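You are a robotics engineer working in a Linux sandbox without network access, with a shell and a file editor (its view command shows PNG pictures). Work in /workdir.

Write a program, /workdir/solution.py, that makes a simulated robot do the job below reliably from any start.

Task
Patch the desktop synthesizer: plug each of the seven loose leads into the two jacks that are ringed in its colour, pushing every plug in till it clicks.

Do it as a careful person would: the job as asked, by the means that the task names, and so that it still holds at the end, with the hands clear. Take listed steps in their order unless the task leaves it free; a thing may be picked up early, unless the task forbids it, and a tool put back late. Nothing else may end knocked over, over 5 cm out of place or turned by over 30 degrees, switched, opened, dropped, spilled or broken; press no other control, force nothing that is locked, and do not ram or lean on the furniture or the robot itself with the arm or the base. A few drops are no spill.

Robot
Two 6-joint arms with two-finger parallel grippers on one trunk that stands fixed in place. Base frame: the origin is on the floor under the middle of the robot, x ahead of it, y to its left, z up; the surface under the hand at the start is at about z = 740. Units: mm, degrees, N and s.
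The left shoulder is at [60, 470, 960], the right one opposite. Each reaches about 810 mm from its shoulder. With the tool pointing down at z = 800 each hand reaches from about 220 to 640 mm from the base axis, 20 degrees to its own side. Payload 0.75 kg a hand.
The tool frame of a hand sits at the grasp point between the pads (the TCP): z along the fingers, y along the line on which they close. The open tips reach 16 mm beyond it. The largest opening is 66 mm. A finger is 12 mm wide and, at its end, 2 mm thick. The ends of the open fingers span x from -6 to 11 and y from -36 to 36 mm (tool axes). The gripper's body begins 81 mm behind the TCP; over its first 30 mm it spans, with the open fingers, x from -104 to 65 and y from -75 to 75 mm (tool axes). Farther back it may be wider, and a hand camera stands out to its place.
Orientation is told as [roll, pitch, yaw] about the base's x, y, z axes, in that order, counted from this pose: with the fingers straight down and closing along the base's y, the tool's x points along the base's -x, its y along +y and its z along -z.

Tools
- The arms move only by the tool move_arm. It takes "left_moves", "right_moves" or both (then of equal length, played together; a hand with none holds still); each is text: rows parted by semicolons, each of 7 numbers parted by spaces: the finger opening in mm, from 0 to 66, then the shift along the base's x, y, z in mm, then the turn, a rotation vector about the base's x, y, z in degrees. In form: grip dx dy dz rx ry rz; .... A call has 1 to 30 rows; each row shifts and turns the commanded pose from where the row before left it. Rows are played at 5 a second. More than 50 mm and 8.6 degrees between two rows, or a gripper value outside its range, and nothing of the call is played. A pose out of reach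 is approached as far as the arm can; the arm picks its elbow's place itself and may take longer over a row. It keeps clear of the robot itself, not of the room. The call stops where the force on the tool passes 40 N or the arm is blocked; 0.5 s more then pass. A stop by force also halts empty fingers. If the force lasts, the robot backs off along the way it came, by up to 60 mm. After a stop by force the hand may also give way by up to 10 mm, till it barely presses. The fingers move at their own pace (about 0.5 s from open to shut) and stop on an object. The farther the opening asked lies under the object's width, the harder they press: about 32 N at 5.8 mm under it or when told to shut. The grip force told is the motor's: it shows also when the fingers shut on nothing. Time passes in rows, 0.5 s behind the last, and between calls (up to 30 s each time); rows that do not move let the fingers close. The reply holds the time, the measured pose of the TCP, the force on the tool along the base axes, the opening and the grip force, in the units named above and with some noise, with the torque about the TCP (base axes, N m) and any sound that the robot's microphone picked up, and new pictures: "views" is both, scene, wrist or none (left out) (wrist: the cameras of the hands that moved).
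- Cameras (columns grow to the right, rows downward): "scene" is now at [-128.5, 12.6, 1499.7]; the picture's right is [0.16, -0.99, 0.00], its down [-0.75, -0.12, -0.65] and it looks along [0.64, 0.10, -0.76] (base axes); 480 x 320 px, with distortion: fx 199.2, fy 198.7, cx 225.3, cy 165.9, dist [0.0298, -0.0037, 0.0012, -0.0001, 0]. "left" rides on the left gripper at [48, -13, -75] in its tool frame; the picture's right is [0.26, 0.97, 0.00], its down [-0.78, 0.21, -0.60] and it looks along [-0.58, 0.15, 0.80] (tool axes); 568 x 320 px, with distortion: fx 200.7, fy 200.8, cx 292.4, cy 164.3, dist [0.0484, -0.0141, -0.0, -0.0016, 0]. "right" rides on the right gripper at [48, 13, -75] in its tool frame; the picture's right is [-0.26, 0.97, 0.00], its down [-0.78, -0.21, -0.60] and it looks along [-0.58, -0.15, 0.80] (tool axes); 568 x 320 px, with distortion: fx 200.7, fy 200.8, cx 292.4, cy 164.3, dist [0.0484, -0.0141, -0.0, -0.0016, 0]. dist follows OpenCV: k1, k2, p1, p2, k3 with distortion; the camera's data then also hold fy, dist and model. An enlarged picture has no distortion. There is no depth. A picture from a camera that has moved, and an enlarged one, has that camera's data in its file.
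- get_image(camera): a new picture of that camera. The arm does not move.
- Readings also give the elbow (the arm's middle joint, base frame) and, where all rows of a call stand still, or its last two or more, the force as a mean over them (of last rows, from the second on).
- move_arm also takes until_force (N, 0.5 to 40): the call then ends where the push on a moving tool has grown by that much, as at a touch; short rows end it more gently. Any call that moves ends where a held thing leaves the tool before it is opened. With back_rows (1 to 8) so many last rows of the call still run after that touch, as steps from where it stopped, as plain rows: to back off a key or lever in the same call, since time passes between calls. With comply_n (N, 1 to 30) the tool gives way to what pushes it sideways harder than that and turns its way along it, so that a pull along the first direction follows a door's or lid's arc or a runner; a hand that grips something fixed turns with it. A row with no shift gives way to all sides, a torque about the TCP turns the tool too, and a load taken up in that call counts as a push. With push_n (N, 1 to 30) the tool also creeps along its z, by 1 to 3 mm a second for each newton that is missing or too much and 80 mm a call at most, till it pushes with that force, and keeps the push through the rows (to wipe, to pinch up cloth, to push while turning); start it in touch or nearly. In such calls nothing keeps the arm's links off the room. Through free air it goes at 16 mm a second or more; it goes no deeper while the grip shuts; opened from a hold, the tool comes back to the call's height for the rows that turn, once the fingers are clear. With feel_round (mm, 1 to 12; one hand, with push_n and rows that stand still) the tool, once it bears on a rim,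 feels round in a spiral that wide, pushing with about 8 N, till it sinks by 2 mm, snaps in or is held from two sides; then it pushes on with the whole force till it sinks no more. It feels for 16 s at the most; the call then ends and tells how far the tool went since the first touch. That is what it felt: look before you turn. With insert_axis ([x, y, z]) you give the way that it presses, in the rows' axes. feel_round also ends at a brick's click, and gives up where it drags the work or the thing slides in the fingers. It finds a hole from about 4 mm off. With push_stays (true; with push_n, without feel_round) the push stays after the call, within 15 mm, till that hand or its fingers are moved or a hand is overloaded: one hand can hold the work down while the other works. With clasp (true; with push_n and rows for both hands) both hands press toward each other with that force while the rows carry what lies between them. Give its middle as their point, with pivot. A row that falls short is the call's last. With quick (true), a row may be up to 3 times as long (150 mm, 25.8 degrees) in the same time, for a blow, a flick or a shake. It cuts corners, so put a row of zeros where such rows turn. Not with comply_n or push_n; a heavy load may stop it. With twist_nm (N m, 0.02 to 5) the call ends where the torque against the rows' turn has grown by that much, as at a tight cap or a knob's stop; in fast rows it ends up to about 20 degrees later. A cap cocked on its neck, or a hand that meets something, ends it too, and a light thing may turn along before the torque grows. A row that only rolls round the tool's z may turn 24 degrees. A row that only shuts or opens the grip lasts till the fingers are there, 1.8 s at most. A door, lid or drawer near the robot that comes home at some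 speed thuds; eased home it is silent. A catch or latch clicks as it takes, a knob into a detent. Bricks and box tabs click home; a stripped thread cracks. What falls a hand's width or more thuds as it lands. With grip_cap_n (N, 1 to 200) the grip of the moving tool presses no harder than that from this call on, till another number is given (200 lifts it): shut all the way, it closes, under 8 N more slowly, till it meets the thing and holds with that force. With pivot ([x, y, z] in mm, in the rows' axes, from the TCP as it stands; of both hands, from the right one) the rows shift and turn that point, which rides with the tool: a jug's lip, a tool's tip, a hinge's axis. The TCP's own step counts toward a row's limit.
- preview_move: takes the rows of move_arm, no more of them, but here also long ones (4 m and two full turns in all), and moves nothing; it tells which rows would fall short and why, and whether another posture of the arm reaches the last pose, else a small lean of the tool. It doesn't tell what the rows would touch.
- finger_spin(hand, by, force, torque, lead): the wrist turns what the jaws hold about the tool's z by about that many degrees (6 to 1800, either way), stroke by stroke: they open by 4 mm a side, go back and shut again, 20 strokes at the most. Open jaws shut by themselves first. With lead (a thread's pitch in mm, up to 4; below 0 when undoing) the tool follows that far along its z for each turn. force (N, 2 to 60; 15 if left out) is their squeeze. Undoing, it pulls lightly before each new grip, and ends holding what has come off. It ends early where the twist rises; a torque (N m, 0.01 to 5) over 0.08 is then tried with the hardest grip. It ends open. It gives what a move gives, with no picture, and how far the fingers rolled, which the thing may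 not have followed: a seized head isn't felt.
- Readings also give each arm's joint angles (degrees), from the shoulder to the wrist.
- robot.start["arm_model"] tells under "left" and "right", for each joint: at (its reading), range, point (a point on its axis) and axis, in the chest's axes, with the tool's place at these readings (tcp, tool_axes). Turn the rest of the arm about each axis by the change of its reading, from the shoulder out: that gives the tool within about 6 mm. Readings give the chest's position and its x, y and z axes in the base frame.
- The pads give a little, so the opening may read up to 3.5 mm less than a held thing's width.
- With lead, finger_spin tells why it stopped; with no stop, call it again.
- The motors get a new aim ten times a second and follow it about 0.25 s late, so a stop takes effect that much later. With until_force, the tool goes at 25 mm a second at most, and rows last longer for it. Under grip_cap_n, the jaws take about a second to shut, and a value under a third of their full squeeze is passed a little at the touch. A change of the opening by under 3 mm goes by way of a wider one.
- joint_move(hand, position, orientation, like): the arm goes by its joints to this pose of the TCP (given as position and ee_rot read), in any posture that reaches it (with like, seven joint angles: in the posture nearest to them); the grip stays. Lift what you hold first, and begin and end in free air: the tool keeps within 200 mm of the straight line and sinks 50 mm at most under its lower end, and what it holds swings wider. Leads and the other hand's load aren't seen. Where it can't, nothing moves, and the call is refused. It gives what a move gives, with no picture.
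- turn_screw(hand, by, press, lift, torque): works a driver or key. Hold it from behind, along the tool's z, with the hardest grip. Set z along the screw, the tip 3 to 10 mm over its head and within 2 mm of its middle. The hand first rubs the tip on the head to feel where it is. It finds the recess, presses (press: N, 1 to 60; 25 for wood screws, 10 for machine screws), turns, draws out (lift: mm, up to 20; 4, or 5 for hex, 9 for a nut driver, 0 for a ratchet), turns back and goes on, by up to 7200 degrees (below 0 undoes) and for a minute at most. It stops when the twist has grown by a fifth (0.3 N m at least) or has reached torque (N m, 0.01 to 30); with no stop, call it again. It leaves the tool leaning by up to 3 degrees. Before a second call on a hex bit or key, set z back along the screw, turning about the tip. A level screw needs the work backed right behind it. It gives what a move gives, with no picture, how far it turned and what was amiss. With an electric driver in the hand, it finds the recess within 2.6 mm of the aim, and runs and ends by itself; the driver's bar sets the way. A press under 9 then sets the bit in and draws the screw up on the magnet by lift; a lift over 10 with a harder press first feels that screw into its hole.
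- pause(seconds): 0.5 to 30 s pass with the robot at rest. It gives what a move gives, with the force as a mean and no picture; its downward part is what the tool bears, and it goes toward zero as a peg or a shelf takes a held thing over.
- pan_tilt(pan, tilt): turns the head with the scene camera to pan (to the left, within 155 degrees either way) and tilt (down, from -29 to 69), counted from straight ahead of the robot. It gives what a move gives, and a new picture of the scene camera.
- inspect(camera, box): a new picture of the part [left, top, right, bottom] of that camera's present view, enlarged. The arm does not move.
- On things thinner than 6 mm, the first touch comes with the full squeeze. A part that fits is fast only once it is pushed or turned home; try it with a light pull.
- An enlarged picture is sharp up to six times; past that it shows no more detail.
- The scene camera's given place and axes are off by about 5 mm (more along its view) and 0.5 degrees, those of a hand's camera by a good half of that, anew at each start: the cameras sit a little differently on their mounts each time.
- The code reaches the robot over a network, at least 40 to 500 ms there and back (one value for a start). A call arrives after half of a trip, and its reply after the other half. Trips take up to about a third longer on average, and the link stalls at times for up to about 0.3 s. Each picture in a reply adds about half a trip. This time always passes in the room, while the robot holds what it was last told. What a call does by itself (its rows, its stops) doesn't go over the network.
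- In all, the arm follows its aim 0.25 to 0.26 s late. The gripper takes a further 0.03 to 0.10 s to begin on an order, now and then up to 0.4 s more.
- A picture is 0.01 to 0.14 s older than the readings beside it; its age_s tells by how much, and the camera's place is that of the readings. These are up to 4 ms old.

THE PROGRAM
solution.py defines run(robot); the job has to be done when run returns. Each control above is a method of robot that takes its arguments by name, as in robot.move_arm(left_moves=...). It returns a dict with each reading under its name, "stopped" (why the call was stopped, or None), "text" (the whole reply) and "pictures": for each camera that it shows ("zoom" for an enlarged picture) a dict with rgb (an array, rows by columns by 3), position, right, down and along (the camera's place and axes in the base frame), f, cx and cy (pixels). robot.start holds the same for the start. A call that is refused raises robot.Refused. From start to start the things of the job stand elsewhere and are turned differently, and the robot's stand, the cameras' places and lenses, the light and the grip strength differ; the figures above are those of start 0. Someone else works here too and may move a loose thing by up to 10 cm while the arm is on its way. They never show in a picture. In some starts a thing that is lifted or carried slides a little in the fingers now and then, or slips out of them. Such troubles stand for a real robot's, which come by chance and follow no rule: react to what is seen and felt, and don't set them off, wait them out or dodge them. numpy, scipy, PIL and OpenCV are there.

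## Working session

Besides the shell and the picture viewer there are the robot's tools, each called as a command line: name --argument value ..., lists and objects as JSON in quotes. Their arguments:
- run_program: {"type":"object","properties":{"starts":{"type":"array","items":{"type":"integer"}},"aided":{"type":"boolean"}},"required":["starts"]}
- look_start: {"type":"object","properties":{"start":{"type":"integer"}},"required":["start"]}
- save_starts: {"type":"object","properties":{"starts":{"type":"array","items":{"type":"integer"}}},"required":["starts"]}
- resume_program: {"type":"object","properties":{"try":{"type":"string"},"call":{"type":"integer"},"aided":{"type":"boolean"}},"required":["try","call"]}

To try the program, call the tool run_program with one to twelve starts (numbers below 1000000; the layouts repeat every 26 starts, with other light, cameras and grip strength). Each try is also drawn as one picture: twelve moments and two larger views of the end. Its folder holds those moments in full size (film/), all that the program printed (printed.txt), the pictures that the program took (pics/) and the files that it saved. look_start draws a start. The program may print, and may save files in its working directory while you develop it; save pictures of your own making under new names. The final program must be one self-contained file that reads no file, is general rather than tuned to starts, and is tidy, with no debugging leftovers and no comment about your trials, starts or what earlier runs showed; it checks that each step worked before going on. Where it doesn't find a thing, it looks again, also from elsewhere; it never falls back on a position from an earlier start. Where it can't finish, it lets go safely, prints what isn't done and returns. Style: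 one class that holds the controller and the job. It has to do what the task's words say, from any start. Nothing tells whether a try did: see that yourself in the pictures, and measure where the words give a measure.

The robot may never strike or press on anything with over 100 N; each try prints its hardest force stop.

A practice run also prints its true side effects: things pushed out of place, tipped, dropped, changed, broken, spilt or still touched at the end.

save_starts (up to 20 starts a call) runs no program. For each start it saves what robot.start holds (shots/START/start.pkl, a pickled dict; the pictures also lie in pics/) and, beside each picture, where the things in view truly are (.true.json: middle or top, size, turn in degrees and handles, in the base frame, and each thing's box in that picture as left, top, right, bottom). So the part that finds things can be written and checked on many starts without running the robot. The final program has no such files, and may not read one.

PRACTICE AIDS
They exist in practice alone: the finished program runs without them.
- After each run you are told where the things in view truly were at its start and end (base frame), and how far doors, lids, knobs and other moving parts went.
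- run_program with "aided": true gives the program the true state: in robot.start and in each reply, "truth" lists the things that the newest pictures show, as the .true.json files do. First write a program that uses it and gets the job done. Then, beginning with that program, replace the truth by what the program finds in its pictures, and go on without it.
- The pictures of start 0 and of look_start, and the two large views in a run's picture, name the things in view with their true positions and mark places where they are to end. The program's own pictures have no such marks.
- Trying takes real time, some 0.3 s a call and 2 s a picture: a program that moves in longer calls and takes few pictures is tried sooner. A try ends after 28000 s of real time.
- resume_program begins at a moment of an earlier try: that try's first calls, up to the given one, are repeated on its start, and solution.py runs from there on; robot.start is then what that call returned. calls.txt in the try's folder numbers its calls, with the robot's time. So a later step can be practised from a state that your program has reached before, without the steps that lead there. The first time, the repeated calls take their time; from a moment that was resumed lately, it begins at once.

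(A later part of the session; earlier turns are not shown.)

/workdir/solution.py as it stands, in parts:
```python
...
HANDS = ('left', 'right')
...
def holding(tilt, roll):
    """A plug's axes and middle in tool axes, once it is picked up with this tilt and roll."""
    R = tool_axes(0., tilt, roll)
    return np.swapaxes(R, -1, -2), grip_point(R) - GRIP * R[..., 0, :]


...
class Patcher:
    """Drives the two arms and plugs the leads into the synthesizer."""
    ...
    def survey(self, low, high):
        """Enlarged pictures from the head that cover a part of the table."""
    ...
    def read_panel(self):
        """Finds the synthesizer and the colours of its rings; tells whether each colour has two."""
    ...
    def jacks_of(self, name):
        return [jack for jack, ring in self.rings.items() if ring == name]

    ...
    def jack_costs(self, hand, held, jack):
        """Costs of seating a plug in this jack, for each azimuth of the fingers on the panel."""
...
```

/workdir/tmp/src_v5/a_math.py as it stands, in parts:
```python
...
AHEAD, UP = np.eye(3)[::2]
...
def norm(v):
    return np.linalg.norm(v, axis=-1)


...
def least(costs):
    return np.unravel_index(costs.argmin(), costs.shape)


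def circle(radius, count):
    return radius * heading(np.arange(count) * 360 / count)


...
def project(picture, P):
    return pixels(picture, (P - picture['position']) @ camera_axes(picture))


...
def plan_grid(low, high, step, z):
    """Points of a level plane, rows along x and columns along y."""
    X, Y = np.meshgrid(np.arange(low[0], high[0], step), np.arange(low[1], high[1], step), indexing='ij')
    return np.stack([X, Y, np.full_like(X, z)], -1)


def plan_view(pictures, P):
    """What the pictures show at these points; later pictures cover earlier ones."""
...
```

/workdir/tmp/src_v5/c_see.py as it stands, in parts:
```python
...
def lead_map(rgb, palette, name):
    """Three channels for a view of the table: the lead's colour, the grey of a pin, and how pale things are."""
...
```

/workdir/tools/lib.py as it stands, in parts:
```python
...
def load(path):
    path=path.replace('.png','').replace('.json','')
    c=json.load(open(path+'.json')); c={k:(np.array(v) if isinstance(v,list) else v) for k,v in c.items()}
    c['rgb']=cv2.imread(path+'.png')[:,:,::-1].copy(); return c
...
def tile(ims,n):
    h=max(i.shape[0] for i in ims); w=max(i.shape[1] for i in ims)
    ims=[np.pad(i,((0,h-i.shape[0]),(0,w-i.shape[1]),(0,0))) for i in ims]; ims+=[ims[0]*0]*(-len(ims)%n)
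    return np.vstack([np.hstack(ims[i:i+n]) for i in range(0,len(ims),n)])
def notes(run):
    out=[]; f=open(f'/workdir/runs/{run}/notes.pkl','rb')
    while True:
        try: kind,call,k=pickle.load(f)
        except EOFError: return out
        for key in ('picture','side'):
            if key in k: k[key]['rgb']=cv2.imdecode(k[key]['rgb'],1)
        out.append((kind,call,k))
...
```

```bash
cd /workdir && cat src/z_dev.py && cat mk.py && cat exp/e29.py && cat tools/t_plan.py && cat tools/ed.py && cat tools/lib.py
```

```text
import sys, pickle, base64, time
np.set_printoptions(precision=1, suppress=True, linewidth=220, legacy='1.25')
WHY = {}
DEV = {'calls': 0, 'n': 0, 'ims': {}}
class Counted:
    def __init__(s, robot):
        s._r = robot; DEV['robot'] = s; DEV['out'] = sys.stdout; sys.stdout = open('out.txt', 'w', buffering=1); DEV['calls'] = BASE; DEV['time'] = 0; DEV['t0'] = time.time()
    def __getattr__(s, k):
        v = getattr(s._r, k)
        if k in ('start', 'Refused'): return v
        def f(**a):
            DEV['calls'] += 1; r = v(**a); DEV['time'] = r.get('time', DEV['time'])
            if r.get('heard'): say('   heard', r['heard'], k)
            for p in (r.get('pictures') or {}).values(): p['call'] = DEV['calls']
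            return r
        return f
def say(*a): print(f"{DEV['calls']:4d}", *[round(float(x), 2) if isinstance(x, (float, np.floating)) else x for x in a])
def note(kind, **k):
    for key in ('picture', 'side'):
        if key in k: k[key] = dict(k[key]); k[key]['rgb'] = cv2.imencode('.jpg', k[key]['rgb'], [cv2.IMWRITE_JPEG_QUALITY, 97, cv2.IMWRITE_JPEG_SAMPLING_FACTOR, cv2.IMWRITE_JPEG_SAMPLING_FACTOR_444])[1]
    pickle.dump((kind, DEV['calls'], k), open('notes.pkl', 'ab'))
def dots(picture, P, colour):
    im = DEV['ims'].setdefault(picture['call'], picture['rgb'][:, :, ::-1].copy())
    for old in list(DEV['ims'])[:-4]: del DEV['ims'][old]
    for u, v in project(picture, P):
        if abs(u) + abs(v) < 9000: cv2.circle(im, (int(u * 4), int(v * 4)), 4, colour, -1, cv2.LINE_AA, 2)
    cv2.imwrite(f"v{picture['call']:04d}.jpg", im)
def draw(picture, middle, axes):
    dots(picture, np.vstack([plug_rim(picture['position'], middle[None], axes[None, :, 0], np.zeros(1), 0)[0][0], middle + TIP * axes[:, 0]]), (255, 255, 0))
def draw_edges(picture, middle, axes):
    dots(picture, middle + plug_edges((picture['position'] - middle) @ axes)[0][::2] @ axes.T, (255, 255, 0))
def draw_rings(picture, panel):
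    dots(picture, (JACKS[:, None] + circle(RING, 8)).reshape(-1, 3) @ panel[0].T + panel[1], (255, 0, 255))
def draw_plan(pictures, low, high):
    cv2.imwrite(f"s{DEV['calls']:04d}.jpg", plan_view(pictures, plan_grid(low, high + 90 * np.array([1, 0]), 1., TABLE + 5))[::-1, ::-1, ::-1].astype(np.uint8))
def peek(tag):
    if PEEK: cv2.imwrite(f"p{DEV['calls'] + 1:04d}.jpg", DEV['robot'].inspect(camera='scene', box=[105, 70, 345, 230])['pictures']['zoom']['rgb'][:, :, ::-1]); say('  peek', tag)
KEYS = ('panel', 'rings', 'palette', 'offset', 'seated', 'last_seen', 'sightings', 'cast', 'names', 'eye', 'lens')
def keep(job, name):
    say(f"== {name} t={DEV['time']} real={time.time() - DEV['t0']:.0f} seated={sorted(job.seated)}")
    pickle.dump({**{k: getattr(job, k) for k in KEYS}, 'lens': {h: {**job.lens[h], 'rgb': np.zeros((320, 568, 0))} for h in HANDS}}, open(f"state{DEV['calls']:04d}.pkl", 'wb'))
def show(p):
    f = lambda q: q and f'({q.middle[0]:.0f},{q.middle[1]:.0f})@{wrap(q.yaw):.0f}'
    say(' PLAN', p.cost, p.hand, f(p.plug), p.grasp, 'jack', p.jack, *(['via', f(p.place), p.laying, 'HANG' * int(p.hang)] if p.place else []), '|', WHY.get(p.cost)); WHY.clear()
def restore(job):
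    if RESUME: job.__dict__.update(pickle.loads(base64.b64decode(RESUME)))
    return bool(RESUME)
def finish():
    lines = open('out.txt').read().split('\n'); sys.stdout = DEV['out']
    print('\n'.join([l[:110] for l in lines if l and not l[:4].strip().isdigit()] + [l for l in lines if '== end' in l]))
#!/usr/bin/env python3
"""mk.py [final] [limit=N] [peek=1] [resume=runs/xxx:call]"""
import sys,base64,re
a=dict(x.split('=') if '=' in x else (x,1) for x in sys.argv[1:])
src=''.join(open(f'/workdir/src/{f}.py').read() for f in ('a_math','b_kin','c_see','d_job'))
if 'final' in a:
    src=''.join(l for l in src.splitlines(True) if not l.rstrip().endswith('#D'))
else:
    res,base='',0
    if 'resume' in a:
        d,c=a['resume'].split(':'); base=int(c); res=base64.b64encode(open(f'{d}/state{base:04d}.pkl','rb').read()).decode()
    src+=open('/workdir/src/z_dev.py').read()+f"LIMIT={a.get('limit',7)}\nPEEK={a.get('peek',0)}\nBASE={base}\nRESUME={res!r}\n"
open('/workdir/solution.py','w').write(src); compile(src,'solution.py','exec')

def truth_of(reply, name):
    return [(np.array(t['centre']), t.get('yaw'), t.get('tilt')) for t in reply.get('truth', []) if t['name'] == f'{name} jack plug']

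class Exp(Patcher):
    def calibrate(self, hand): pass

    def look(self, name, tag, point, z):
        uv = project(self.scene, point)
        size, tile = np.array(self.scene['rgb'].shape[1::-1]), np.array([96, 64])
        corner = np.clip(uv - tile / 2, 0, size - tile)
        reply = self.robot.inspect(camera='scene', box=np.r_[corner, corner + tile].astype(int).tolist())
        picture = dict(reply['pictures']['zoom'])
        p, R = self.poses[self.busy]
        middle = p + R @ self.held[1] if self.held else p
        T = truth_of(reply, name)
        note('look', picture=picture, tag=tag, name=name, truth=T, middle=middle, axes=R @ self.held[0] if self.held else R, palette=self.palette, point=point, offset=self.offset[self.busy].copy(), panel=self.panel)
        say('  LOOK', tag, 'held', middle, 'want', point, 'truth', T)
        return T

    def plug_in(self, hand, name, jack):
        self.gauge_hold(hand, name)
        sign = 1 if hand == 'left' else -1
        wrist0 = self.joints(hand)[3:]
        trials = [(13, 120), (12, 118), (4, 112), (3, 105), (6, 108), (15, 116)] if hand == 'left' else [(13, -120), (14, -118), (4, -112), (5, -105), (2, -108), (11, -116)]
        for j, direction in trials[:self.count]:
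            azimuth = AZIMUTHS[self.jack_costs(hand, self.held, j).argmin()]
            self.socket = self.panel[0], self.panel[1] + self.offset[hand]
            hole, axes = self.jack(j, self.socket), self.panel[0] @ standing(azimuth)
            hover = lambda offset: tool_pose(self.held, hole + offset - TIP * axes[:, 0], axes)
            spot = np.r_[(self.jack(j) + 245 * heading(direction + bearing(self.panel[0][:, 0])))[:2], TABLE]
            say(' TRIAL', j, direction, 'jack', self.jack(j), 'spot', spot)
            p, R = self.poses[hand]
            start = p + R @ self.held[1]
            over = spot + self.offset[hand]
            self.carry(hand, [(np.r_[start[:2], HANG_HEIGHT], 1)], wrist0, speed=22., ease=4.)
            self.carry(hand, [(np.r_[over[:2], HANG_HEIGHT], 0), (np.r_[over[:2], TABLE + 365], 0)], wrist0, speed=28., ease=5.5, tolerance=35.)
            T = self.look(name, 'hang', spot + 60 * UP, 0)
            low = min(T, key=lambda t: t[0][2])[0] if T else None
            if low is not None and low[2] < 900:
                over = over + (spot - low) * [1, 1, 0]
            self.carry(hand, [(np.r_[over[:2], TABLE + 335], 0)], wrist0, speed=12., ease=3.)
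            self.look(name, 'low', spot + 30 * UP, 0)
            goal = hole + (42 + TIP) * UP + 65 * axes[:, 2]
            a = np.r_[over[:2], TABLE + 335]
            st = [(a + (goal - a) * [s, s, t], w) for s, t, w in ((0.03, 0.12, 0), (0.15, 0.27, 0.1), (0.45, 0.45, 0.4), (0.8, 0.7, 0.8), (1, 1, 1))]
            self.carry(hand, st, inverse(hand, *hover(36 * UP))[3:], speed=24., tolerance=18.)
            self.look(name, 'goal', spot, 0)
            self.line(hand, *hover(9 * UP), speed=20., tolerance=14.)
            self.look(name, 'hover', spot, 0)
            self.zoom(hand, hole + circle(90, 8))
            self.check_hold(hand)
            if j != trials[self.count - 1][0]:
                self.line(hand, *hover(60 * UP), speed=30.)
        p, R = self.poses[hand]
        self.line(hand, p + 40 * UP)
        self.gauge_hold = lambda *a: None
        Patcher.plug_in(self, hand, name, j)
        del self.gauge_hold
        self.withdraw()
        self.busy = hand
        self.look(name, 'seated', spot, 0)
        self.unplug(hand, name, j, azimuth)

    def unplug(self, hand, name, jack, azimuth):
        def pose(distance):
            p, R = tool_pose(self.held, self.hole + (TIP - 14) * UP, self.socket[0] @ standing(azimuth))
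            return p + unit(UP - R[:, 2]) * distance, R
        self.track_panel()
        self.busy, self.held, self.facets = hand, holding(40., 180.), None
        self.socket = self.panel[0], self.panel[1] + self.offset[hand]
        self.hole = self.jack(jack, self.socket)
        p, R = pose(110)
        self.swing(hand, *forward(hand, steer(hand, np.zeros(3), np.r_[p[:2], 1000.], inverse(hand, p, R)[3:])))
        for distance, spread in ((75, (10., 2.5)), (35, (3., 1.))):
            self.line(hand, *pose(distance), gap=22., speed=25., tolerance=14.)
            self.sight_jack(hand, jack, spread)
        self.line(hand, *pose(0), speed=12., tolerance=10.)
        self.sight_jack(hand, jack, (3., 1.))
        self.grip(hand, 0.)
        say('   gap', self.state[hand + '_finger_gap'])
        self.check_hold(hand)
        self.sight_jack(hand, jack, (3., 1.))
        p, R = self.poses[hand]
        for k in range(1, 9):
            self.line(hand, p + 3.5 * k * UP, R, speed=6., touch=True)
            self.sight_jack(hand, jack, (3., 1.))
        self.line(hand, p + 80 * UP, R, speed=20.)
        self.gauge_hold(hand, name)
        self.gauge_hold = lambda *a: None
        Patcher.plug_in(self, hand, name, jack)
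        del self.gauge_hold

    def lay_out(self, hand, name, place, wrist):
        p, R = self.poses[hand]
        start = p + R @ self.held[1]
        over = np.r_[(place.middle - HANG_SPAN * heading(place.yaw))[:2], HANG_HEIGHT]
        self.carry(hand, [(np.r_[start[:2], HANG_HEIGHT], 0)], wrist, speed=22., ease=4.)
        self.carry(hand, [(over, 1), (over - 90 * UP, 1)], wrist, speed=28., ease=5.5, tolerance=35.)
        self.look(name, 'layhang', np.r_[over[:2], TABLE + 60], 0)
        self.carry(hand, [(over - UP * 135, 0), (place.middle + UP * 30, 0)], wrist, speed=25.)

    def run(self):
        self.prepare()
        self.order()
        self.count = 6
        try:
            self.advance('blue', False)
        except Trouble as t:
            print('TROUBLE', t)
        self.track_panel()
        keep(self, 'end')

def run(robot):
    robot = Counted(robot)
    Exp(robot).run()
    finish()
import sys,pickle,time
exec(open('/workdir/solution.py').read())
def say(*a):
    if 'seen' not in a[0]: print(*[round(float(x), 2) if isinstance(x, (float, np.floating)) else x for x in a])
def draw_plan(*a): pass
for s in map(int,sys.argv[1:]):
    S=pickle.load(open(f'runs/015_start{s}/survey.pkl','rb'))
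    class Rb: start=pickle.load(open(f'shots/{s}/start.pkl','rb'))
    J=Patcher(Rb); J.scene=S['scene']; J.survey=lambda *a:S['tiles']
    print('=====',s); J.read_panel()
    names=J.order(); print(names)
    J.track_panel(); J.read_ground(S["tiles"])
    cv2.imwrite(f'tmp/g{s}.png',(J.ground[1][::-1,::-1]*255).astype(np.uint8))
    found={n:J.loose_plugs(S["tiles"],WORKSPACE,n) for n in names}
    P,bare=J.ground; view=plan_view(S['tiles'],P)
    for n in names:
        plugs=found[n]; print(n,len(plugs))
        for step in range(5):
            if not J.open_jacks(n) or not plugs: break
            t=time.time(); p=min(J.plans(n,plugs),key=lambda p:p.cost); show(p)
            if not np.isfinite(p.cost): break
            rest=[q for q in plugs if q is not p.plug]
            if p.hang: rest=[Plug(p.place.middle-LAID_SPAN*heading(p.place.yaw),wrap(p.place.yaw+180))]
            if p.jack is None: plugs=rest+[p.place]
            else: J.seated.add(p.jack); plugs=rest
        m=cv2.dilate((lead_map(view,J.palette,n)[...,0]>0.2).astype(np.uint8),np.ones((7,7)))
        m[:8]=0
        if n!='white': bare[m>0]=1
    print('t',time.time()-t)
import re
class F:
    def __init__(s, name): s.p=f'/workdir/src/{name}.py'; s.t=open(s.p).read()
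    def sub(s, old, new, count=1):
        assert old in s.t, old[:80]
        s.t=s.t.replace(old,new,count) if count else s.t.replace(old,new)
    def method(s, name, text):
        m=re.search(r'    def %s\(.*?(?=\n    def |\n    # [A-Z][a-z ]*\.\n\n|\n\ndef run)'%name, s.t, re.S); assert m, name
        s.t=s.t[:m.start()]+text.strip('\n')+'\n'+s.t[m.end():] if text else s.t[:m.start()]+s.t[m.end()+1:]
    def func(s, name, text):
        m=re.search(r'^def %s\(.*?(?=\n\ndef |\Z)'%name, s.t, re.S|re.M); assert m, name
        s.t=s.t[:m.start()]+text.strip('\n')+'\n'+s.t[m.end():] if text else s.t[:m.start()]+s.t[m.end()+2:]
    def save(s): open(s.p,'w').write(s.t)
import sys,pickle,glob,time,json
for f in ('a_math','b_kin','c_see'): exec(open(f'/workdir/src/{f}.py').read())
np.set_printoptions(precision=2,suppress=True,linewidth=200)
def load(path):
    path=path.replace('.png','').replace('.json','')
    c=json.load(open(path+'.json')); c={k:(np.array(v) if isinstance(v,list) else v) for k,v in c.items()}
    c['rgb']=cv2.imread(path+'.png')[:,:,::-1].copy(); return c
def pose_of(r,h): return np.array(r[h+'_position'],float), Rotation.from_euler('xyz',r[h+'_ee_rot'],degrees=True).as_matrix()@TOOL_DOWN
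def tile(ims,n):
    h=max(i.shape[0] for i in ims); w=max(i.shape[1] for i in ims)
    ims=[np.pad(i,((0,h-i.shape[0]),(0,w-i.shape[1]),(0,0))) for i in ims]; ims+=[ims[0]*0]*(-len(ims)%n)
    return np.vstack([np.hstack(ims[i:i+n]) for i in range(0,len(ims),n)])
def notes(run):
    out=[]; f=open(f'/workdir/runs/{run}/notes.pkl','rb')
    while True:
        try: kind,call,k=pickle.load(f)
        except EOFError: return out
        for key in ('picture','side'):
            if key in k: k[key]['rgb']=cv2.imdecode(k[key]['rgb'],1)
        out.append((kind,call,k))
def zooms(run):
    calls=[int(l.split()[0]) for l in open(f'/workdir/runs/{run}/calls.txt') if l.strip().endswith('inspect')]
    return dict(zip(calls,sorted(glob.glob(f'/workdir/runs/{run}/pics/*_zoom.png'),key=lambda f:int(f.split('/')[-1].split('_')[0]))))
```

```bash
cd /workdir && cat > tools/t_hang.py <<'EOF'
exec(open('/workdir/tools/lib.py').read())
ims=[]
for run in ('029_start37','029_start29','029_start45'):
    for kind,call,k in notes(run):
        if kind=='look' and k['tag'] in ('hang','layhang'):
            pic=k['picture']; T=[t for t in k['truth']]
            print(run,call,k['tag'],'held',k['middle']-k['offset'],'point',k['point'],[t[0] for t in T], pic['rgb'].shape)
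            im=pic['rgb'][:,:,::-1].copy()
            for t in T:
                u,v=project(pic,t[0]); cv2.circle(im,(int(u),int(v)),25,(0,255,255),1)
            ims.append(cv2.resize(im,(360,240)))
cv2.imwrite('tmp/hang.png',tile(ims,5))
EOF
python3 tools/t_hang.py
```

```text
029_start37 33 layhang held [ 315.17 -202.23 1110.89] point [ 316.42 -197.61  800.  ] [array([ 302., -179.,  831.]), array([ 317., -198., 1112.])] (320, 480, 3)
029_start37 45 hang held [ 313.28 -189.56 1111.13] point [ 313.18 -188.08  800.  ] [array([ 305., -258.,  830.]), array([ 320., -193., 1116.])] (320, 480, 3)
029_start37 56 hang held [ 323.28 -223.8  1110.77] point [ 322.97 -221.64  800.  ] [array([ 303., -253.,  826.]), array([ 330., -227., 1114.])] (320, 480, 3)
029_start37 67 hang held [ 304.71 -206.68 1110.1 ] point [ 302.95 -203.8   800.  ] [array([ 288., -238.,  826.]), array([ 311., -210., 1115.])] (320, 480, 3)
029_start37 78 hang held [ 336.04 -244.16 1111.31] point [ 333.95 -241.26  800.  ] [array([ 317., -269.,  827.]), array([ 343., -248., 1116.])] (320, 480, 3)
029_start37 89 hang held [ 317.11 -150.71 1110.26] point [ 315.27 -148.68  800.  ] [array([ 277., -239.,  835.]), array([ 325., -155., 1115.])] (320, 480, 3)
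029_start37 100 hang held [ 325.96 -137.22 1111.14] point [ 324.68 -135.2   800.  ] [array([ 309., -183.,  829.]), array([ 334., -141., 1116.])] (320, 480, 3)
029_start29 33 hang held [ 356.54  209.78 1104.95] point [355.22 209.47 800.  ] [array([330., 125., 847.]), array([ 358.,  207., 1110.])] (320, 480, 3)
029_start29 44 hang held [ 363.03  244.37 1106.1 ] point [362.12 243.74 800.  ] [array([342., 223., 842.]), array([ 365.,  243., 1111.])] (320, 480, 3)
029_start29 55 hang held [ 342.85  222.33 1107.27] point [343.69 224.26 800.  ] [array([308., 220., 844.]), array([ 344.,  220., 1113.])] (320, 480, 3)
029_start29 66 hang held [ 371.99  265.87 1106.47] point [371.38 264.23 800.  ] [array([348., 262., 843.]), array([ 374.,  265., 1112.])] (320, 480, 3)
029_start29 77 hang held [ 359.45  168.21 1105.87] point [360.67 170.39 800.  ] [array([304., 208., 850.]), array([ 360.,  165., 1110.])] (320, 480, 3)
029_start29 88 hang held [ 373.89  159.15 1107.13] point [371.19 157.76 800.  ] [array([349., 154., 842.]), array([ 374.,  156., 1112.])] (320, 480, 3)
029_start45 39 layhang held [ 480.88 -182.4  1107.65] point [ 482.03 -184.38  800.  ] [array([ 460., -133.,  858.]), array([ 482., -186., 1104.])] (320, 480, 3)
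```

View /workdir/tmp/hang.png

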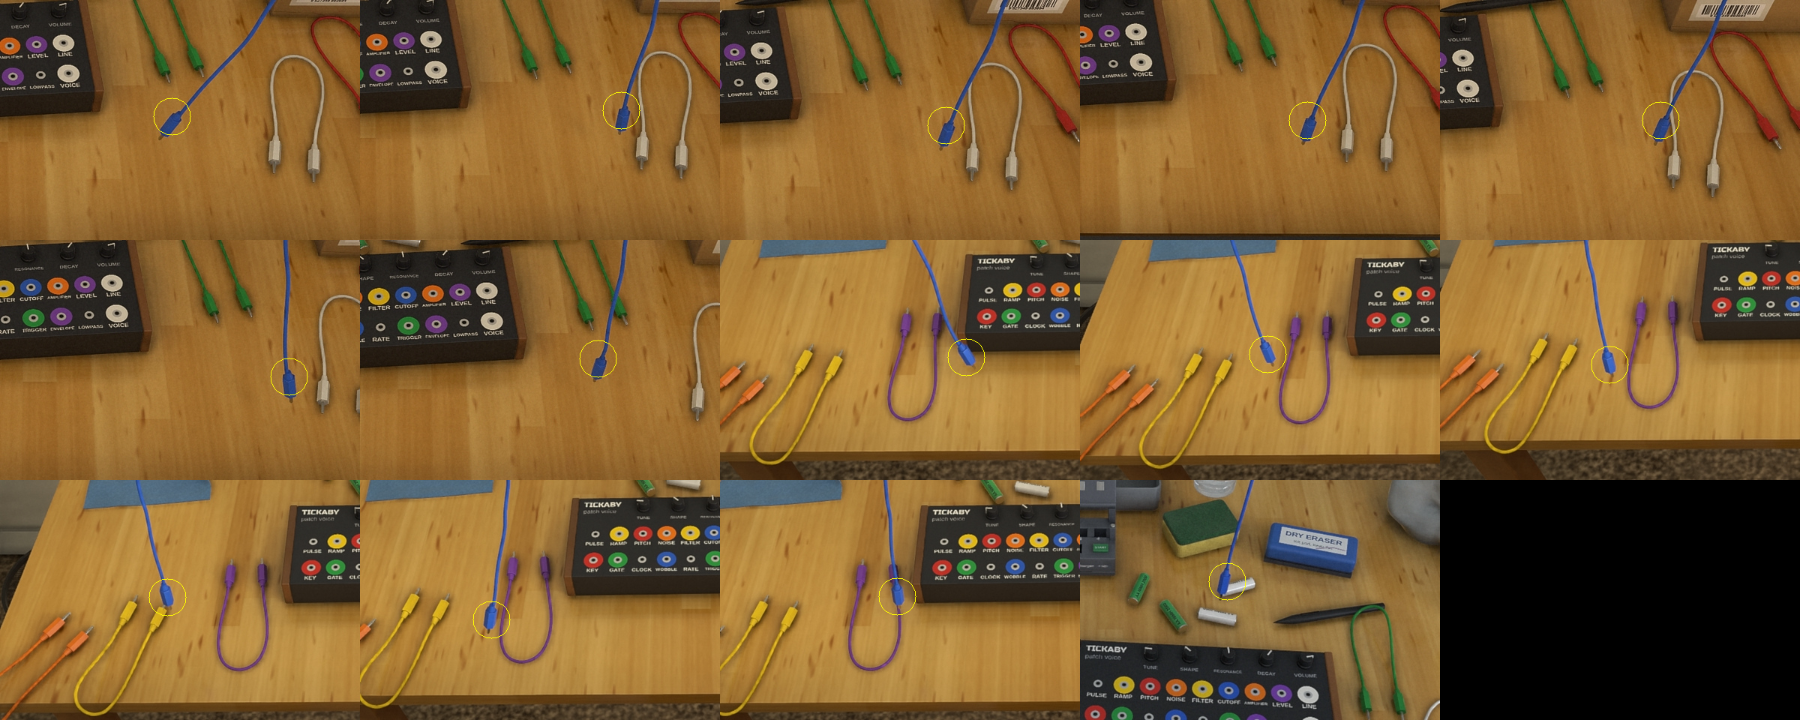

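```bash
cd /workdir && for s in 29 37; do awk '{print $NF}' runs/028_start$s/calls.txt | sort | uniq -c; grep -E "==|PLAN|MATE|lead:" runs/028_start$s/out.txt | cut -c1-190; done; cat tools/brief.sh; cat tools/t_yel.py; nproc
```

```text
    271 inspect
     40 joint_move
    382 move_arm
      1 pan_tilt
  23 == blue t=9.2 real=26 seated=[]
  28  PLAN 0.91 left (362,88)@50 [ 40. 180.   0.   0.] jack 14 | pick 0.0 trail 0.6 seat [0.3 0.5]
  53 == blue t=50.5 real=106 seated=[14]
  59  PLAN 3.32 right (350,104)@130 [ 15. 180. -12.   0.] jack 3 via (329,47)@106 [ 15. 180.   0.   0.]  | pick 0.8 reach 0.0 travel 0.0 lay 0.0 turn 0.4 bare 0.1 move 0.5 pass 2.9 seat 1.1
  93 == orange t=97.6 real=189 seated=[3, 14]
 100  PLAN 3.09 left (353,397)@-30 [ 35. 180.   0. -12.] jack 12 via (333,-153)@-89 [ 35. 180.   0.   0.] HANG | pick 0.7 reach 0.0 travel 0.5 lay 0.1 turn 0.1 bare 0.0 move 1.4 pass 1.8 sea
 117    MATE 0 [67.3  0.1  0.1] -14.28 cost 0.0
 141 == orange t=159.7 real=307 seated=[3, 12, 14]
 147  PLAN 2.73 left (320,100)@160 [  0. 180.   0.   0.] jack 15 via (358,147)@91 [  0. 180.   0.   0.]  | pick 0.0 reach 0.0 travel 0.2 lay 0.0 turn 0.0 bare 0.2 move 0.6 pass 1.9 seat 1.2
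 181 == yellow t=207.7 real=400 seated=[3, 12, 14, 15]
 188  PLAN 1.82 left (399,346)@-10 [ 40. 180.   0.  12.] jack 10 | pick 0.3 trail 1.3 seat [0.2 0.3]
 216 == yellow t=249.9 real=462 seated=[3, 10, 12, 14, 15]
 222  PLAN 2.73 left (422,276)@90 [ 40. 180.   0. -24.] jack 13 | pick 0.7 trail 0.0 seat [2.  2.3]
 259 == purple t=298.0 real=568 seated=[3, 10, 12, 13, 14, 15]
 266  PLAN 2.67 left (454,228)@0 [ 40. 180.   0.   0.] jack 6 | pick 0.0 trail 1.6 seat [1.1 1.3]
 311 == purple t=355.9 real=741 seated=[3, 6, 10, 12, 13, 14, 15]
 317  PLAN 0.91 right (368,132)@80 [ 35. 180. -12.   0.] jack 16 | pick 0.6 trail 0.0 seat [0.2 0.3]
 343 == white t=395.9 real=824 seated=[3, 6, 10, 12, 13, 14, 15, 16]
 357  PLAN 108.26 left (199,541)@90 [-35. 180.  12. -24.] jack 8 via (325,297)@91 [-35. 180.   0.   0.] HANG | pick 104.1 reach 0.0 travel 0.1 lay 0.0 turn 0.1 bare 0.0 move 2.4 pass 2.6 sea
white lead: the plug is not where it was seen
 363 == white t=415.3 real=847 seated=[3, 6, 10, 12, 13, 14, 15, 16]
 377  PLAN 1.5 right (336,-387)@142 [ 35. 180.   0. -12.] jack 17 via (344,72)@91 [ 35. 180.   0.   0.] HANG | pick 0.2 reach 0.0 travel 0.2 lay 0.0 turn 0.1 bare 0.0 move 0.5 pass 1.7 seat 
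 394    MATE 0 [42.4 16.4 -0.2] 9.01 cost 0.0
 419 == white t=480.8 real=1067 seated=[3, 6, 10, 12, 13, 14, 15, 16, 17]
 425  PLAN 1.66 right (320,-209)@-130 [ 40. 180.   0.  24.] jack 8 | pick 0.7 trail 0.0 seat [1.  1.1]
 450 == red t=516.8 real=1238 seated=[3, 6, 8, 10, 12, 13, 14, 15, 16, 17]
 457  PLAN 5.64 right (461,-395)@162 [-25.   0.  12.   0.] jack None via (350,-303)@-89 [-25.   0.   0.   0.] HANG | pick 0.3 reach 0.0 travel 0.7 lay 0.0 turn 0.0 bare 0.0 move 2.1 pass 2.6
 475    MATE 0 [ 80.2 -16.8   0.5] -32.41 cost 0.05
 480 == red t=559.7 real=1425 seated=[3, 6, 8, 10, 12, 13, 14, 15, 16, 17]
 486  PLAN 2.54 right (351,-308)@-90 [ 40. 180.   0.   0.] jack 0 | pick 0.3 trail 1.2 seat [1.1 1.3]
 512 == red t=596.3 real=1585 seated=[0, 3, 6, 8, 10, 12, 13, 14, 15, 16, 17]
 518  PLAN 1.28 left (338,-53)@-90 [ 40. 180.   0.   0.] jack 11 | pick 0.3 trail 0.0 seat [1.  1.4]
 543 == green t=633.1 real=1750 seated=[0, 3, 6, 8, 10, 11, 12, 13, 14, 15, 16, 17]
 550  PLAN 5.39 right (457,-290)@-180 [-35.   0.   0. -12.] jack None via (350,-278)@-89 [-35.   0.   0.   0.] HANG | pick 0.2 reach 0.0 travel 0.8 lay 0.0 turn 0.0 bare 0.0 move 1.3 pass 3.
 589 == green t=713.8 real=2117 seated=[0, 3, 6, 8, 10, 11, 12, 13, 14, 15, 16, 17]
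 595  PLAN 2.98 right (357,-115)@80 [ 15. 180.   0.   0.] jack 5 via (314,71)@106 [ 15. 180.   0.   0.] HANG | pick 0.2 reach 0.0 travel 0.0 lay 0.0 turn 0.0 bare 0.1 move 0.6 pass 3.1 seat 
 612    MATE 0 [77.8 -4.4 -0.2] -28.59 cost 1.39
 636 == green t=777.2 real=2399 seated=[0, 3, 5, 6, 8, 10, 11, 12, 13, 14, 15, 16, 17]
 642  PLAN 5.32 right (386,-151)@-116 [-35.   0. -12. -12.] jack None via (348,-178)@-89 [-35.   0.   0.   0.]  | pick 1.8 reach 0.0 travel 0.0 lay 0.0 turn 0.2 bare 0.1 move 0.3 pass 2.6 se
 657 == green t=803.0 real=2502 seated=[0, 3, 5, 6, 8, 10, 11, 12, 13, 14, 15, 16, 17]
 663  PLAN 1.37 right (344,-175)@-100 [ 40. 180.   0.  12.] jack 1 | pick 0.3 trail 0.0 seat [1.1 1.3]
 688 == pass t=839.9 real=2704 seated=[0, 1, 3, 5, 6, 8, 10, 11, 12, 13, 14, 15, 16, 17]
 694 == end t=839.9 real=2712 seated=[0, 1, 3, 5, 6, 8, 10, 11, 12, 13, 14, 15, 16, 17]
    351 inspect
     50 joint_move
    462 move_arm
      1 pan_tilt
  22 == blue t=10.1 real=27 seated=[]
  29  PLAN 1.65 right (292,-6)@70 [ 25. 180.  12.   0.] jack 14 via (293,123)@94 [ 25. 180.   0.   0.] HANG | pick 0.3 reach 0.0 travel 0.0 lay 0.0 turn 0.0 bare 0.0 move 0.5 pass 1.8 seat 0
  46    MATE 0 [45.9 50.2  0.1] -33.9 cost 2.82
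  69 == blue t=79.0 real=156 seated=[14]
  75  PLAN 3.03 right (283,-140)@-148 [ 15. 180.   0.   0.] jack 3 via (327,-150)@-71 [ 15. 180.   0.   0.]  | pick 0.0 reach 0.0 travel 0.1 lay 0.0 turn 0.1 bare 0.2 move 1.0 pass 2.6 seat 
 110 == orange t=129.9 real=259 seated=[3, 14]
 117  PLAN 2.07 left (473,401)@30 [ 35. 180.   0.   0.] jack 12 via (328,276)@79 [ 35. 180.   0.   0.] HANG | pick 0.0 reach 0.0 travel 0.1 lay 0.0 turn 0.1 bare 0.0 move 1.2 pass 1.8 seat 0
 175 == orange t=229.0 real=446 seated=[3, 12, 14]
 181  PLAN 3.89 left (294,138)@-130 [  0. 180.  12.   0.] jack 15 via (298,49)@-86 [  0. 180.   0.   0.]  | pick 0.3 reach 0.0 travel 0.1 lay 0.1 turn 0.3 bare 0.0 move 1.5 pass 2.8 seat 1.1
 214 == yellow t=279.3 real=522 seated=[3, 12, 14, 15]
 221  PLAN 0.55 left (461,352)@0 [ 40. 180.   0.   0.] jack 10 | pick 0.1 trail 0.3 seat [0.1 0.3]
 246 == yellow t=319.6 real=603 seated=[3, 10, 12, 14, 15]
 252  PLAN 2.41 left (453,282)@50 [ 40. 180.   0. -24.] jack 13 | pick 0.8 trail 0.0 seat [1.6 2. ]
 278 == purple t=359.0 real=716 seated=[3, 10, 12, 13, 14, 15]
 285  PLAN 3.66 left (254,190)@-10 [  0. 180.   0.   0.] jack 6 via (329,276)@79 [  0. 180.   0.   0.] HANG | pick 0.4 reach 0.0 travel 0.1 lay 0.1 turn 0.2 bare 0.0 move 1.4 pass 2.8 seat 1
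 341 == purple t=456.4 real=912 seated=[3, 6, 10, 12, 13, 14, 15]
 347  PLAN 1.31 right (310,107)@79 [ 35. 180.   0.   0.] jack 16 | pick 1.0 trail 0.0 seat [0.2 0.3]
 372 == white t=496.3 real=1117 seated=[3, 6, 10, 12, 13, 14, 15, 16]
 400  PLAN 5.13 right (331,-364)@-20 [  0. 180.   0.   0.] jack 17 via (304,-252)@-86 [  0. 180.   0.   0.] HANG | pick 3.2 reach 0.0 travel 0.2 lay 0.0 turn 0.0 bare 0.0 move 1.2 pass 1.7 s
white lead: the plug is not where it was seen
 406 == white t=530.2 real=1208 seated=[3, 6, 10, 12, 13, 14, 15, 16]
 412  PLAN 2.69 right (301,-341)@160 [  0. 180.   0. -24.] jack 17 via (304,-252)@-86 [  0. 180.   0.   0.] HANG | pick 0.7 reach 0.0 travel 0.5 lay 0.0 turn 0.0 bare 0.0 move 1.1 pass 1.7 s
 471 == white t=636.2 real=1726 seated=[3, 6, 10, 12, 13, 14, 15, 16, 17]
 477  PLAN 3.15 right (320,-137)@170 [  0. 180.   0.  24.] jack 8 via (279,-103)@124 [  0. 180.   0.   0.]  | pick 0.7 reach 0.0 travel 0.2 lay 0.0 turn 0.0 bare 0.1 move 0.8 pass 2.4 seat 0
white lead: the fingers do not hold the plug
 499 == white t=671.0 real=1844 seated=[3, 6, 10, 12, 13, 14, 15, 16, 17]
 526  PLAN 2.27 right (295,-116)@141 [ 40. 180.   0. -24.] jack 8 | pick 1.3 trail 0.0 seat [0.9 1.1]
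 551 == red t=725.8 real=2032 seated=[3, 6, 8, 10, 12, 13, 14, 15, 16, 17]
 558  PLAN 5.74 right (369,-454)@-170 [-35.   0.   0.  12.] jack None via (305,-277)@-86 [-35.   0.   0.   0.] HANG | pick 0.5 reach 0.0 travel 0.1 lay 0.0 turn 0.2 bare 0.0 move 2.2 pass 2.
 598 == red t=803.6 real=2384 seated=[3, 6, 8, 10, 12, 13, 14, 15, 16, 17]
 604  PLAN 4.01 right (318,-134)@90 [ 35. 180.   0.   0.] jack 0 via (290,-278)@-86 [ 35. 180. -12.   0.] HANG | pick 0.0 reach 0.0 travel 0.3 lay 0.2 turn 0.2 bare 0.4 move 1.7 pass 2.8 sea
 710 == red t=956.5 real=3294 seated=[0, 3, 6, 8, 10, 12, 13, 14, 15, 16, 17]
 716  PLAN 3.8 left (284,42)@-150 [  0. 180.   0.   0.] jack None via (265,96)@-116 [  0. 180. -12.   0.]  | pick 0.0 reach 0.0 travel 0.0 lay 0.2 turn 15.0 bare 0.1 move 0.4 pass 2.5 seat 0
 731 == red t=982.0 real=3373 seated=[0, 3, 6, 8, 10, 12, 13, 14, 15, 16, 17]
 737  PLAN 2.56 left (257,92)@-150 [ 35. 180.  12.  24.] jack 11 | pick 1.3 trail 0.0 seat [0.9 1.3]
 763 == green t=1020.4 real=3557 seated=[0, 3, 6, 8, 10, 11, 12, 13, 14, 15, 16, 17]
 770  PLAN 4.41 right (430,-200)@-170 [  0. 180.  12.  12.] jack 5 via (303,-252)@-86 [  0. 180.   0.   0.] HANG | pick 1.0 reach 0.0 travel 0.2 lay 0.0 turn 0.0 bare 0.0 move 1.2 pass 3.2 s
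 827 == green t=1120.2 real=4042 seated=[0, 3, 5, 6, 8, 10, 11, 12, 13, 14, 15, 16, 17]
 833  PLAN 1.48 right (308,-134)@-90 [ 35. 180.  12.   0.] jack 1 | pick 0.2 trail 0.0 seat [1.1 1.3]
 858 == pass t=1157.9 real=4249 seated=[0, 1, 3, 5, 6, 8, 10, 11, 12, 13, 14, 15, 16, 17]
 864 == end t=1157.9 real=4256 seated=[0, 1, 3, 5, 6, 8, 10, 11, 12, 13, 14, 15, 16, 17]
#!/bin/bash
grep -v " miss \|seen\|panel \|exact\|offset\|push\| tip \| spot \|azim" $1/out.txt | sed 's/array(//g; s/Plug(middle=//g; s/\([0-9]\.[0-9]\)[0-9]\{5,\}/\1/g; s/  */ /g; s/, 745.2\])//g; s/ seated=.*//; s/\.\([],]\)/\1/g; s/ move_arm//; s/stopped in row//; s/the force on the tool passed its limit//' | cut -c1-130 | grep -v " gap\| held" 
exec(open('/workdir/tools/lib.py').read())
ims=[]
for run in sys.argv[1:]:
  for kind,call,k in notes(run):
    if kind!='spot' or k['name'] not in ('yellow','orange'): continue
    pic=k['picture']; pal=k['palette']; name=k['name']
    cast=table_colour(pic['rgb'],pal['table'])/pal['table']
    m=lead_map(pic['rgb'],pal,name)[...,0]
    H,S,V=hsv(cv2.GaussianBlur(pic['rgb'].astype(np.float32),(0,0),2))
    own=hsv(pal[name]*cast); tab=hsv(pal['table']*cast)
    sel=(S>0.5*(own[1]+tab[1]))&(abs(wrap(H-own[0]))<14)&(V>40)
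    sel=cv2.erode(sel.astype(np.uint8),np.ones((9,9)))>0
    print(run,call,name,'ring',np.array(own),'table',np.array(tab),'orange',hsv(pal['orange']*cast)[0].round(),'| plug',(np.percentile(H[sel],[10,50,90]),np.percentile(S[sel],[10,50,90])) if sel.any() else None)
    if run.endswith('31') and call in (370,373,392,418,1244,1260): ims+=[cv2.resize(x,None,fx=.5,fy=.5) for x in (pic['rgb'][:,:,::-1],np.dstack([m*255]*3).astype(np.uint8),np.dstack([np.clip((H-25)*10,0,255)]*3).astype(np.uint8),np.dstack([S*255]*3).astype(np.uint8))]
cv2.imwrite('tmp/a.png',tile(ims,4))
2
```

```bash
cd /workdir && cat > tools/t_hang2.py <<'EOF'
exec(open('/workdir/tools/lib.py').read())
ims=[]
for run in ('029_start37','029_start29','029_start45'):
    for kind,call,k in notes(run):
        if kind=='look' and k['tag'] in ('hang','layhang','low'):
            pic=k['picture']; T=min((t[0] for t in k['truth']),key=lambda t:t[2])
            held=k['middle']-k['offset']; point=held-275*UP
            P=plan_grid(point-115,point+115,1.,point[2])
            m=lead_map(plan_view([pic],P),k['palette'],'blue')[...,0]
            thick=cv2.GaussianBlur(m,(0,0),3); thick=thick-cv2.GaussianBlur(m,(0,0),12)
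            best=P[least(-thick*np.exp(-(norm(P-point)/200)**2))]
            print(run,call,k['tag'],'true',T,'est-true',best-T,'score %.2f'%thick[least(-thick*np.exp(-(norm(P-point)/200)**2))],'true-want',(T-k['point'])[:2])
            ims.append(np.dstack([np.clip(thick,0,1)*255]*3).astype(np.uint8)[::-1,::-1])
cv2.imwrite('tmp/hang.png',tile(ims,8))
EOF
python3 tools/t_hang2.py; python3 tools/t_yel.py 028_start31 028_start29 028_start37 028_start45 | cut -c1-200 | awk 'NR%3==0' | head -40
```

```text
029_start37 33 layhang true [ 302. -179.  831.] est-true [-7.83  0.77  4.89] score 0.65 true-want [-14.42  18.61]
029_start37 45 hang true [ 305. -258.  830.] est-true [-16.72   4.44   6.13] score 0.66 true-want [ -8.18 -69.92]
029_start37 47 low true [ 308. -204.  803.] est-true [-13.83   3.04   0.8 ] score 0.67 true-want [ -5.18 -15.92]
029_start37 56 hang true [ 303. -253.  826.] est-true [-18.72   7.2    9.77] score 0.65 true-want [-19.97 -31.36]
029_start37 58 low true [ 314. -236.  799.] est-true [-9.83  2.48  5.21] score 0.66 true-want [ -8.97 -14.36]
029_start37 67 hang true [ 288. -238.  826.] est-true [-17.29   6.32   9.1 ] score 0.66 true-want [-14.95 -34.2 ]
029_start37 69 low true [ 294. -218.  798.] est-true [-8.73  2.6   5.78] score 0.66 true-want [ -8.95 -14.2 ]
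029_start37 78 hang true [ 317. -269.  827.] est-true [-10.96   2.84   9.31] score 0.65 true-want [-16.95 -27.74]
029_start37 80 low true [ 323. -255.  798.] est-true [-10.88   2.94   6.2 ] score 0.66 true-want [-10.95 -13.74]
029_start37 89 hang true [ 277. -239.  835.] est-true [-4.89  1.29  0.26] score 0.66 true-want [-38.27 -90.32]
029_start37 91 low true [ 328. -130.  802.] est-true [-8.64  1.64  2.03] score 0.66 true-want [12.73 18.68]
029_start37 100 hang true [ 309. -183.  829.] est-true [-13.04   1.78   7.14] score 0.67 true-want [-15.68 -47.8 ]
029_start37 102 low true [ 321. -145.  801.] est-true [-11.65   0.97   4.38] score 0.67 true-want [-3.68 -9.8 ]
029_start29 33 hang true [330. 125. 847.] est-true [ 21.54   6.78 -17.05] score 0.66 true-want [-25.22 -84.47]
029_start29 35 low true [351. 223. 817.] est-true [  7.4    1.82 -14.52] score 0.67 true-want [-4.22 13.53]
029_start29 44 hang true [342. 223. 842.] est-true [  7.03   2.37 -10.9 ] score 0.66 true-want [-20.12 -20.74]
029_start29 46 low true [351. 234. 810.] est-true [ 3.96  1.95 -8.94] score 0.67 true-want [-11.12  -9.74]
029_start29 55 hang true [308. 220. 844.] est-true [  6.85   4.33 -11.73] score 0.67 true-want [-35.69  -4.26]
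029_start29 57 low true [339. 210. 812.] est-true [ 15.     6.64 -10.48] score 0.66 true-want [ -4.69 -14.26]
029_start29 66 hang true [348. 262. 843.] est-true [  4.99   3.87 -11.53] score 0.67 true-want [-23.38  -2.23]
029_start29 68 low true [363. 251. 812.] est-true [14.8   7.17 -9.78] score 0.66 true-want [ -8.38 -13.23]
029_start29 77 hang true [304. 208. 850.] est-true [ 20.45   8.21 -19.13] score 0.67 true-want [-56.67  37.61]
029_start29 79 low true [367. 136. 812.] est-true [ 17.44   3.74 -11.96] score 0.65 true-want [  6.33 -34.39]
029_start29 88 hang true [349. 154. 842.] est-true [ 5.89  1.15 -9.87] score 0.67 true-want [-22.19  -3.76]
029_start29 90 low true [359. 147. 813.] est-true [14.35  3.39 -8.79] score 0.67 true-want [-12.19 -10.76]
029_start45 39 layhang true [ 460. -133.  858.] est-true [ 10.88   2.6  -25.35] score 0.67 true-want [-22.03  51.38]
028_start31 279 orange ring [ 30.     0.78 149.06] table [ 37.83   0.64 143.  ] orange 30.0 | plug (array([35.83, 36.29, 37.35]), array([0.72, 0.74, 0.77]))
028_start31 334 orange ring [ 30.45   0.73 191.8 ] table [ 38.65   0.57 184.  ] orange 30.0 | plug (array([24.39, 34.32, 38.17]), array([0.67, 0.72, 0.86]))
028_start31 389 yellow ring [ 58.11   0.67 197.54] table [ 38.13   0.58 185.  ] orange 30.0 | plug (array([46.99, 47.75, 50.61]), array([0.8 , 0.82, 0.86]))
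028_start31 418 yellow ring [ 62.27   0.6  218.56] table [ 38.35   0.49 200.  ] orange 30.0 | plug None
028_start31 1244 yellow ring [ 58.37   0.66 179.39] table [ 37.89   0.57 168.  ] orange 30.0 | plug (array([47.21, 47.51, 47.76]), array([0.79, 0.81, 0.86]))
028_start31 1299 yellow ring [ 58.36   0.66 205.02] table [ 37.78   0.56 192.  ] orange 30.0 | plug (array([47.2 , 47.54, 47.68]), array([0.78, 0.8 , 0.86]))
028_start29 122 orange ring [ 26.38   0.83 223.76] table [ 34.53   0.67 207.  ] orange 26.0 | plug (array([21.47, 22.71, 23.59]), array([0.8 , 0.87, 0.91]))
028_start29 163 orange ring [ 26.8    0.82 193.5 ] table [ 35.17   0.65 179.  ] orange 27.0 | plug (array([21.77, 24.06, 32.27]), array([0.77, 0.82, 0.91]))
028_start29 226 yellow ring [ 48.36   0.76 230.46] table [ 35.57   0.67 208.  ] orange 27.0 | plug (array([43.58, 44.97, 45.4 ]), array([0.85, 0.87, 0.9 ]))
028_start37 124 orange ring [ 26.97   0.85 144.85] table [ 35.86   0.66 132.  ] orange 27.0 | plug (array([23.88, 24.39, 24.72]), array([0.84, 0.86, 0.91]))
028_start37 188 orange ring [ 27.93   0.84 163.51] table [ 37.5    0.64 149.  ] orange 28.0 | plug (array([23.67, 24.45, 24.91]), array([0.86, 0.88, 0.9 ]))
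028_start37 228 yellow ring [ 53.95   0.82 135.36] table [ 36.14   0.65 135.  ] orange 27.0 | plug (array([45.07, 46.35, 47.48]), array([0.85, 0.86, 0.91]))
028_start45 218 orange ring [ 25.9    0.81 235.41] table [ 36.6   0.6 168. ] orange 26.0 | plug (array([23.52, 24.1 , 25.28]), array([0.8 , 0.83, 0.86]))
028_start45 249 orange ring [ 25.26   0.81 224.2 ] table [ 35.37   0.59 160.  ] orange 25.0 | plug (array([23.01, 24.03, 25.14]), array([0.81, 0.82, 0.87]))
028_start45 287 yellow ring [ 50.91   0.77 232.35] table [ 35.62   0.58 166.  ] orange 25.0 | plug (array([45.62, 47.75, 48.11]), array([0.8 , 0.81, 0.86]))
```

```bash
cd /workdir && ./mk.py && cat > tools/surveys.py <<'EOF'
import glob,pickle
def surveys():
    out={}
    for f in sorted(glob.glob('/workdir/runs/015_start*/survey.pkl')+glob.glob('/workdir/runs/03[01]_start*/survey.pkl')):
        s=int(f.split('start')[1].split('/')[0])
        out.setdefault(s%26,(s,f))
    return dict(sorted(out.items()))
def job(Patcher,s,f):
    S=pickle.load(open(f,'rb'))
    class Rb: start=S.get('start') or pickle.load(open(f'/workdir/shots/{s}/start.pkl','rb'))
    J=Patcher(Rb); J.scene=S['scene']; J.survey=lambda *a:S['tiles']
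    return J,S
EOF
cat > tools/t_order.py <<'EOF'
import sys,time
exec(open('/workdir/solution.py').read()); exec(open('/workdir/tools/surveys.py').read())
def say(*a): pass
orders=[('blue','orange','yellow','purple','white','red','green'),('blue','purple','white','yellow','red','orange','green'),('blue','purple','yellow','orange','white','red','green')]
for L,(s,f) in surveys().items():
    J,S=job(Patcher,s,f); J.read_panel(); line=f'{L:2d} {J.panel[1][:2]}'
    for order in orders:
        J.seated=set(); cs=[]
        for n in order:
            for j in sorted(J.jacks_of(n),reverse=True):
                cs.append((min(J.jack_costs(h,holding(40.,180.),j).min() for h in HANDS),max(J.jack_costs(h,holding(40.,180.),j).min() for h in HANDS),j)); J.seated.add(j)
        cs=np.array(cs); line+=f' | sum {cs[:,0].sum():.1f} max {cs[:,0].max():.1f}@{cs[cs[:,0].argmax(),2]:.0f} worsehand {np.minimum(cs[:,1],5).sum():.1f}'
    print(line)
EOF
python3 tools/t_order.py
```

```text
 0 [446. -14.] | sum 4.7 max 1.1@11 worsehand 24.0 | sum 18.2 max 7.3@12 worsehand 22.2 | sum 17.4 max 7.3@12 worsehand 22.2
 1 [438. -46.] | sum 4.4 max 1.0@11 worsehand 26.9 | sum 18.2 max 7.4@12 worsehand 22.3 | sum 17.2 max 7.4@12 worsehand 22.3
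 2 [476.  -4.] | sum 4.9 max 1.0@13 worsehand 24.8 | sum 18.6 max 7.4@12 worsehand 25.0 | sum 17.7 max 7.4@12 worsehand 25.0
 3 [464.   2.] | sum 4.8 max 1.0@13 worsehand 23.5 | sum 18.5 max 7.3@12 worsehand 25.1 | sum 17.5 max 7.3@12 worsehand 25.1
 4 [460. -80.] | sum 4.5 max 1.0@11 worsehand 35.2 | sum 18.5 max 7.4@12 worsehand 31.4 | sum 17.5 max 7.4@12 worsehand 31.4
 5 [410. -12.] | sum 4.3 max 1.1@13 worsehand 19.9 | sum 18.0 max 7.3@12 worsehand 22.4 | sum 16.8 max 7.3@12 worsehand 22.4
 6 [ 492. -102.] | sum 4.8 max 1.1@11 worsehand 44.2 | sum 18.5 max 7.2@12 worsehand 44.2 | sum 16.8 max 6.3@15 worsehand 44.2
 7 [ 448. -120.] | sum 4.5 max 1.2@11 worsehand 34.2 | sum 18.1 max 7.1@12 worsehand 32.4 | sum 13.7 max 6.2@15 worsehand 32.4
 8 [446. -60.] | sum 4.6 max 1.2@11 worsehand 34.4 | sum 17.9 max 7.2@12 worsehand 28.9 | sum 16.2 max 6.3@15 worsehand 28.9
 9 [452. -16.] | sum 4.7 max 1.1@13 worsehand 22.6 | sum 18.5 max 7.3@15 worsehand 24.9 | sum 15.2 max 6.1@15 worsehand 24.9
10 [430. 114.] | sum 4.6 max 1.3@13 worsehand 29.2 | sum 17.8 max 7.2@15 worsehand 36.3 | sum 12.2 max 6.1@15 worsehand 36.3
11 [410.  40.] | sum 4.4 max 1.1@13 worsehand 18.7 | sum 18.0 max 7.3@15 worsehand 21.3 | sum 15.9 max 6.3@12 worsehand 21.3
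12 [412. -10.] | sum 4.4 max 1.2@13 worsehand 18.5 | sum 18.1 max 7.3@15 worsehand 21.3 | sum 14.5 max 5.9@15 worsehand 21.3
13 [ 528. -110.] | sum 6.1 max 1.2@12 worsehand 49.1 | sum 19.0 max 7.3@12 worsehand 49.1 | sum 13.6 max 6.3@15 worsehand 49.1
14 [ 514. -114.] | sum 6.0 max 1.5@13 worsehand 46.3 | sum 19.4 max 7.0@12 worsehand 48.8 | sum 14.3 max 6.5@15 worsehand 48.8
15 [388.  20.] | sum 4.2 max 1.0@13 worsehand 19.3 | sum 17.8 max 7.3@12 worsehand 21.6 | sum 13.6 max 6.1@15 worsehand 21.6
16 [500. -28.] | sum 5.0 max 1.0@13 worsehand 32.5 | sum 18.9 max 7.4@12 worsehand 27.5 | sum 18.0 max 7.4@12 worsehand 27.5
17 [498.  -8.] | sum 5.2 max 1.1@13 worsehand 23.6 | sum 19.0 max 7.3@15 worsehand 25.0 | sum 15.5 max 6.2@15 worsehand 25.0
18 [452.   0.] | sum 4.7 max 1.0@11 worsehand 23.7 | sum 18.4 max 7.4@12 worsehand 24.8 | sum 17.6 max 7.4@12 worsehand 24.8
19 [ 346. -116.] | sum 4.4 max 1.1@11 worsehand 30.6 | sum 17.7 max 7.2@12 worsehand 27.8 | sum 12.2 max 5.9@15 worsehand 27.8
20 [ 438. -100.] | sum 4.3 max 1.1@11 worsehand 34.6 | sum 17.9 max 7.2@12 worsehand 30.5 | sum 17.0 max 7.2@12 worsehand 30.5
21 [440. -60.] | sum 4.5 max 1.1@11 worsehand 33.1 | sum 18.0 max 7.3@12 worsehand 27.1 | sum 17.2 max 7.3@12 worsehand 27.1
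22 [404.  30.] | sum 4.4 max 1.0@11 worsehand 19.6 | sum 18.0 max 7.3@12 worsehand 21.8 | sum 13.2 max 6.2@15 worsehand 21.8
23 [388. -16.] | sum 4.2 max 1.0@11 worsehand 20.1 | sum 17.8 max 7.4@12 worsehand 21.7 | sum 15.3 max 6.1@15 worsehand 21.7
24 [458. 108.] | sum 4.8 max 1.3@13 worsehand 30.7 | sum 18.1 max 7.2@15 worsehand 38.6 | sum 12.3 max 6.1@15 worsehand 38.6
25 [478. -82.] | sum 4.8 max 1.1@11 worsehand 34.8 | sum 18.2 max 7.2@12 worsehand 30.9 | sum 17.5 max 7.2@12 worsehand 30.9
```

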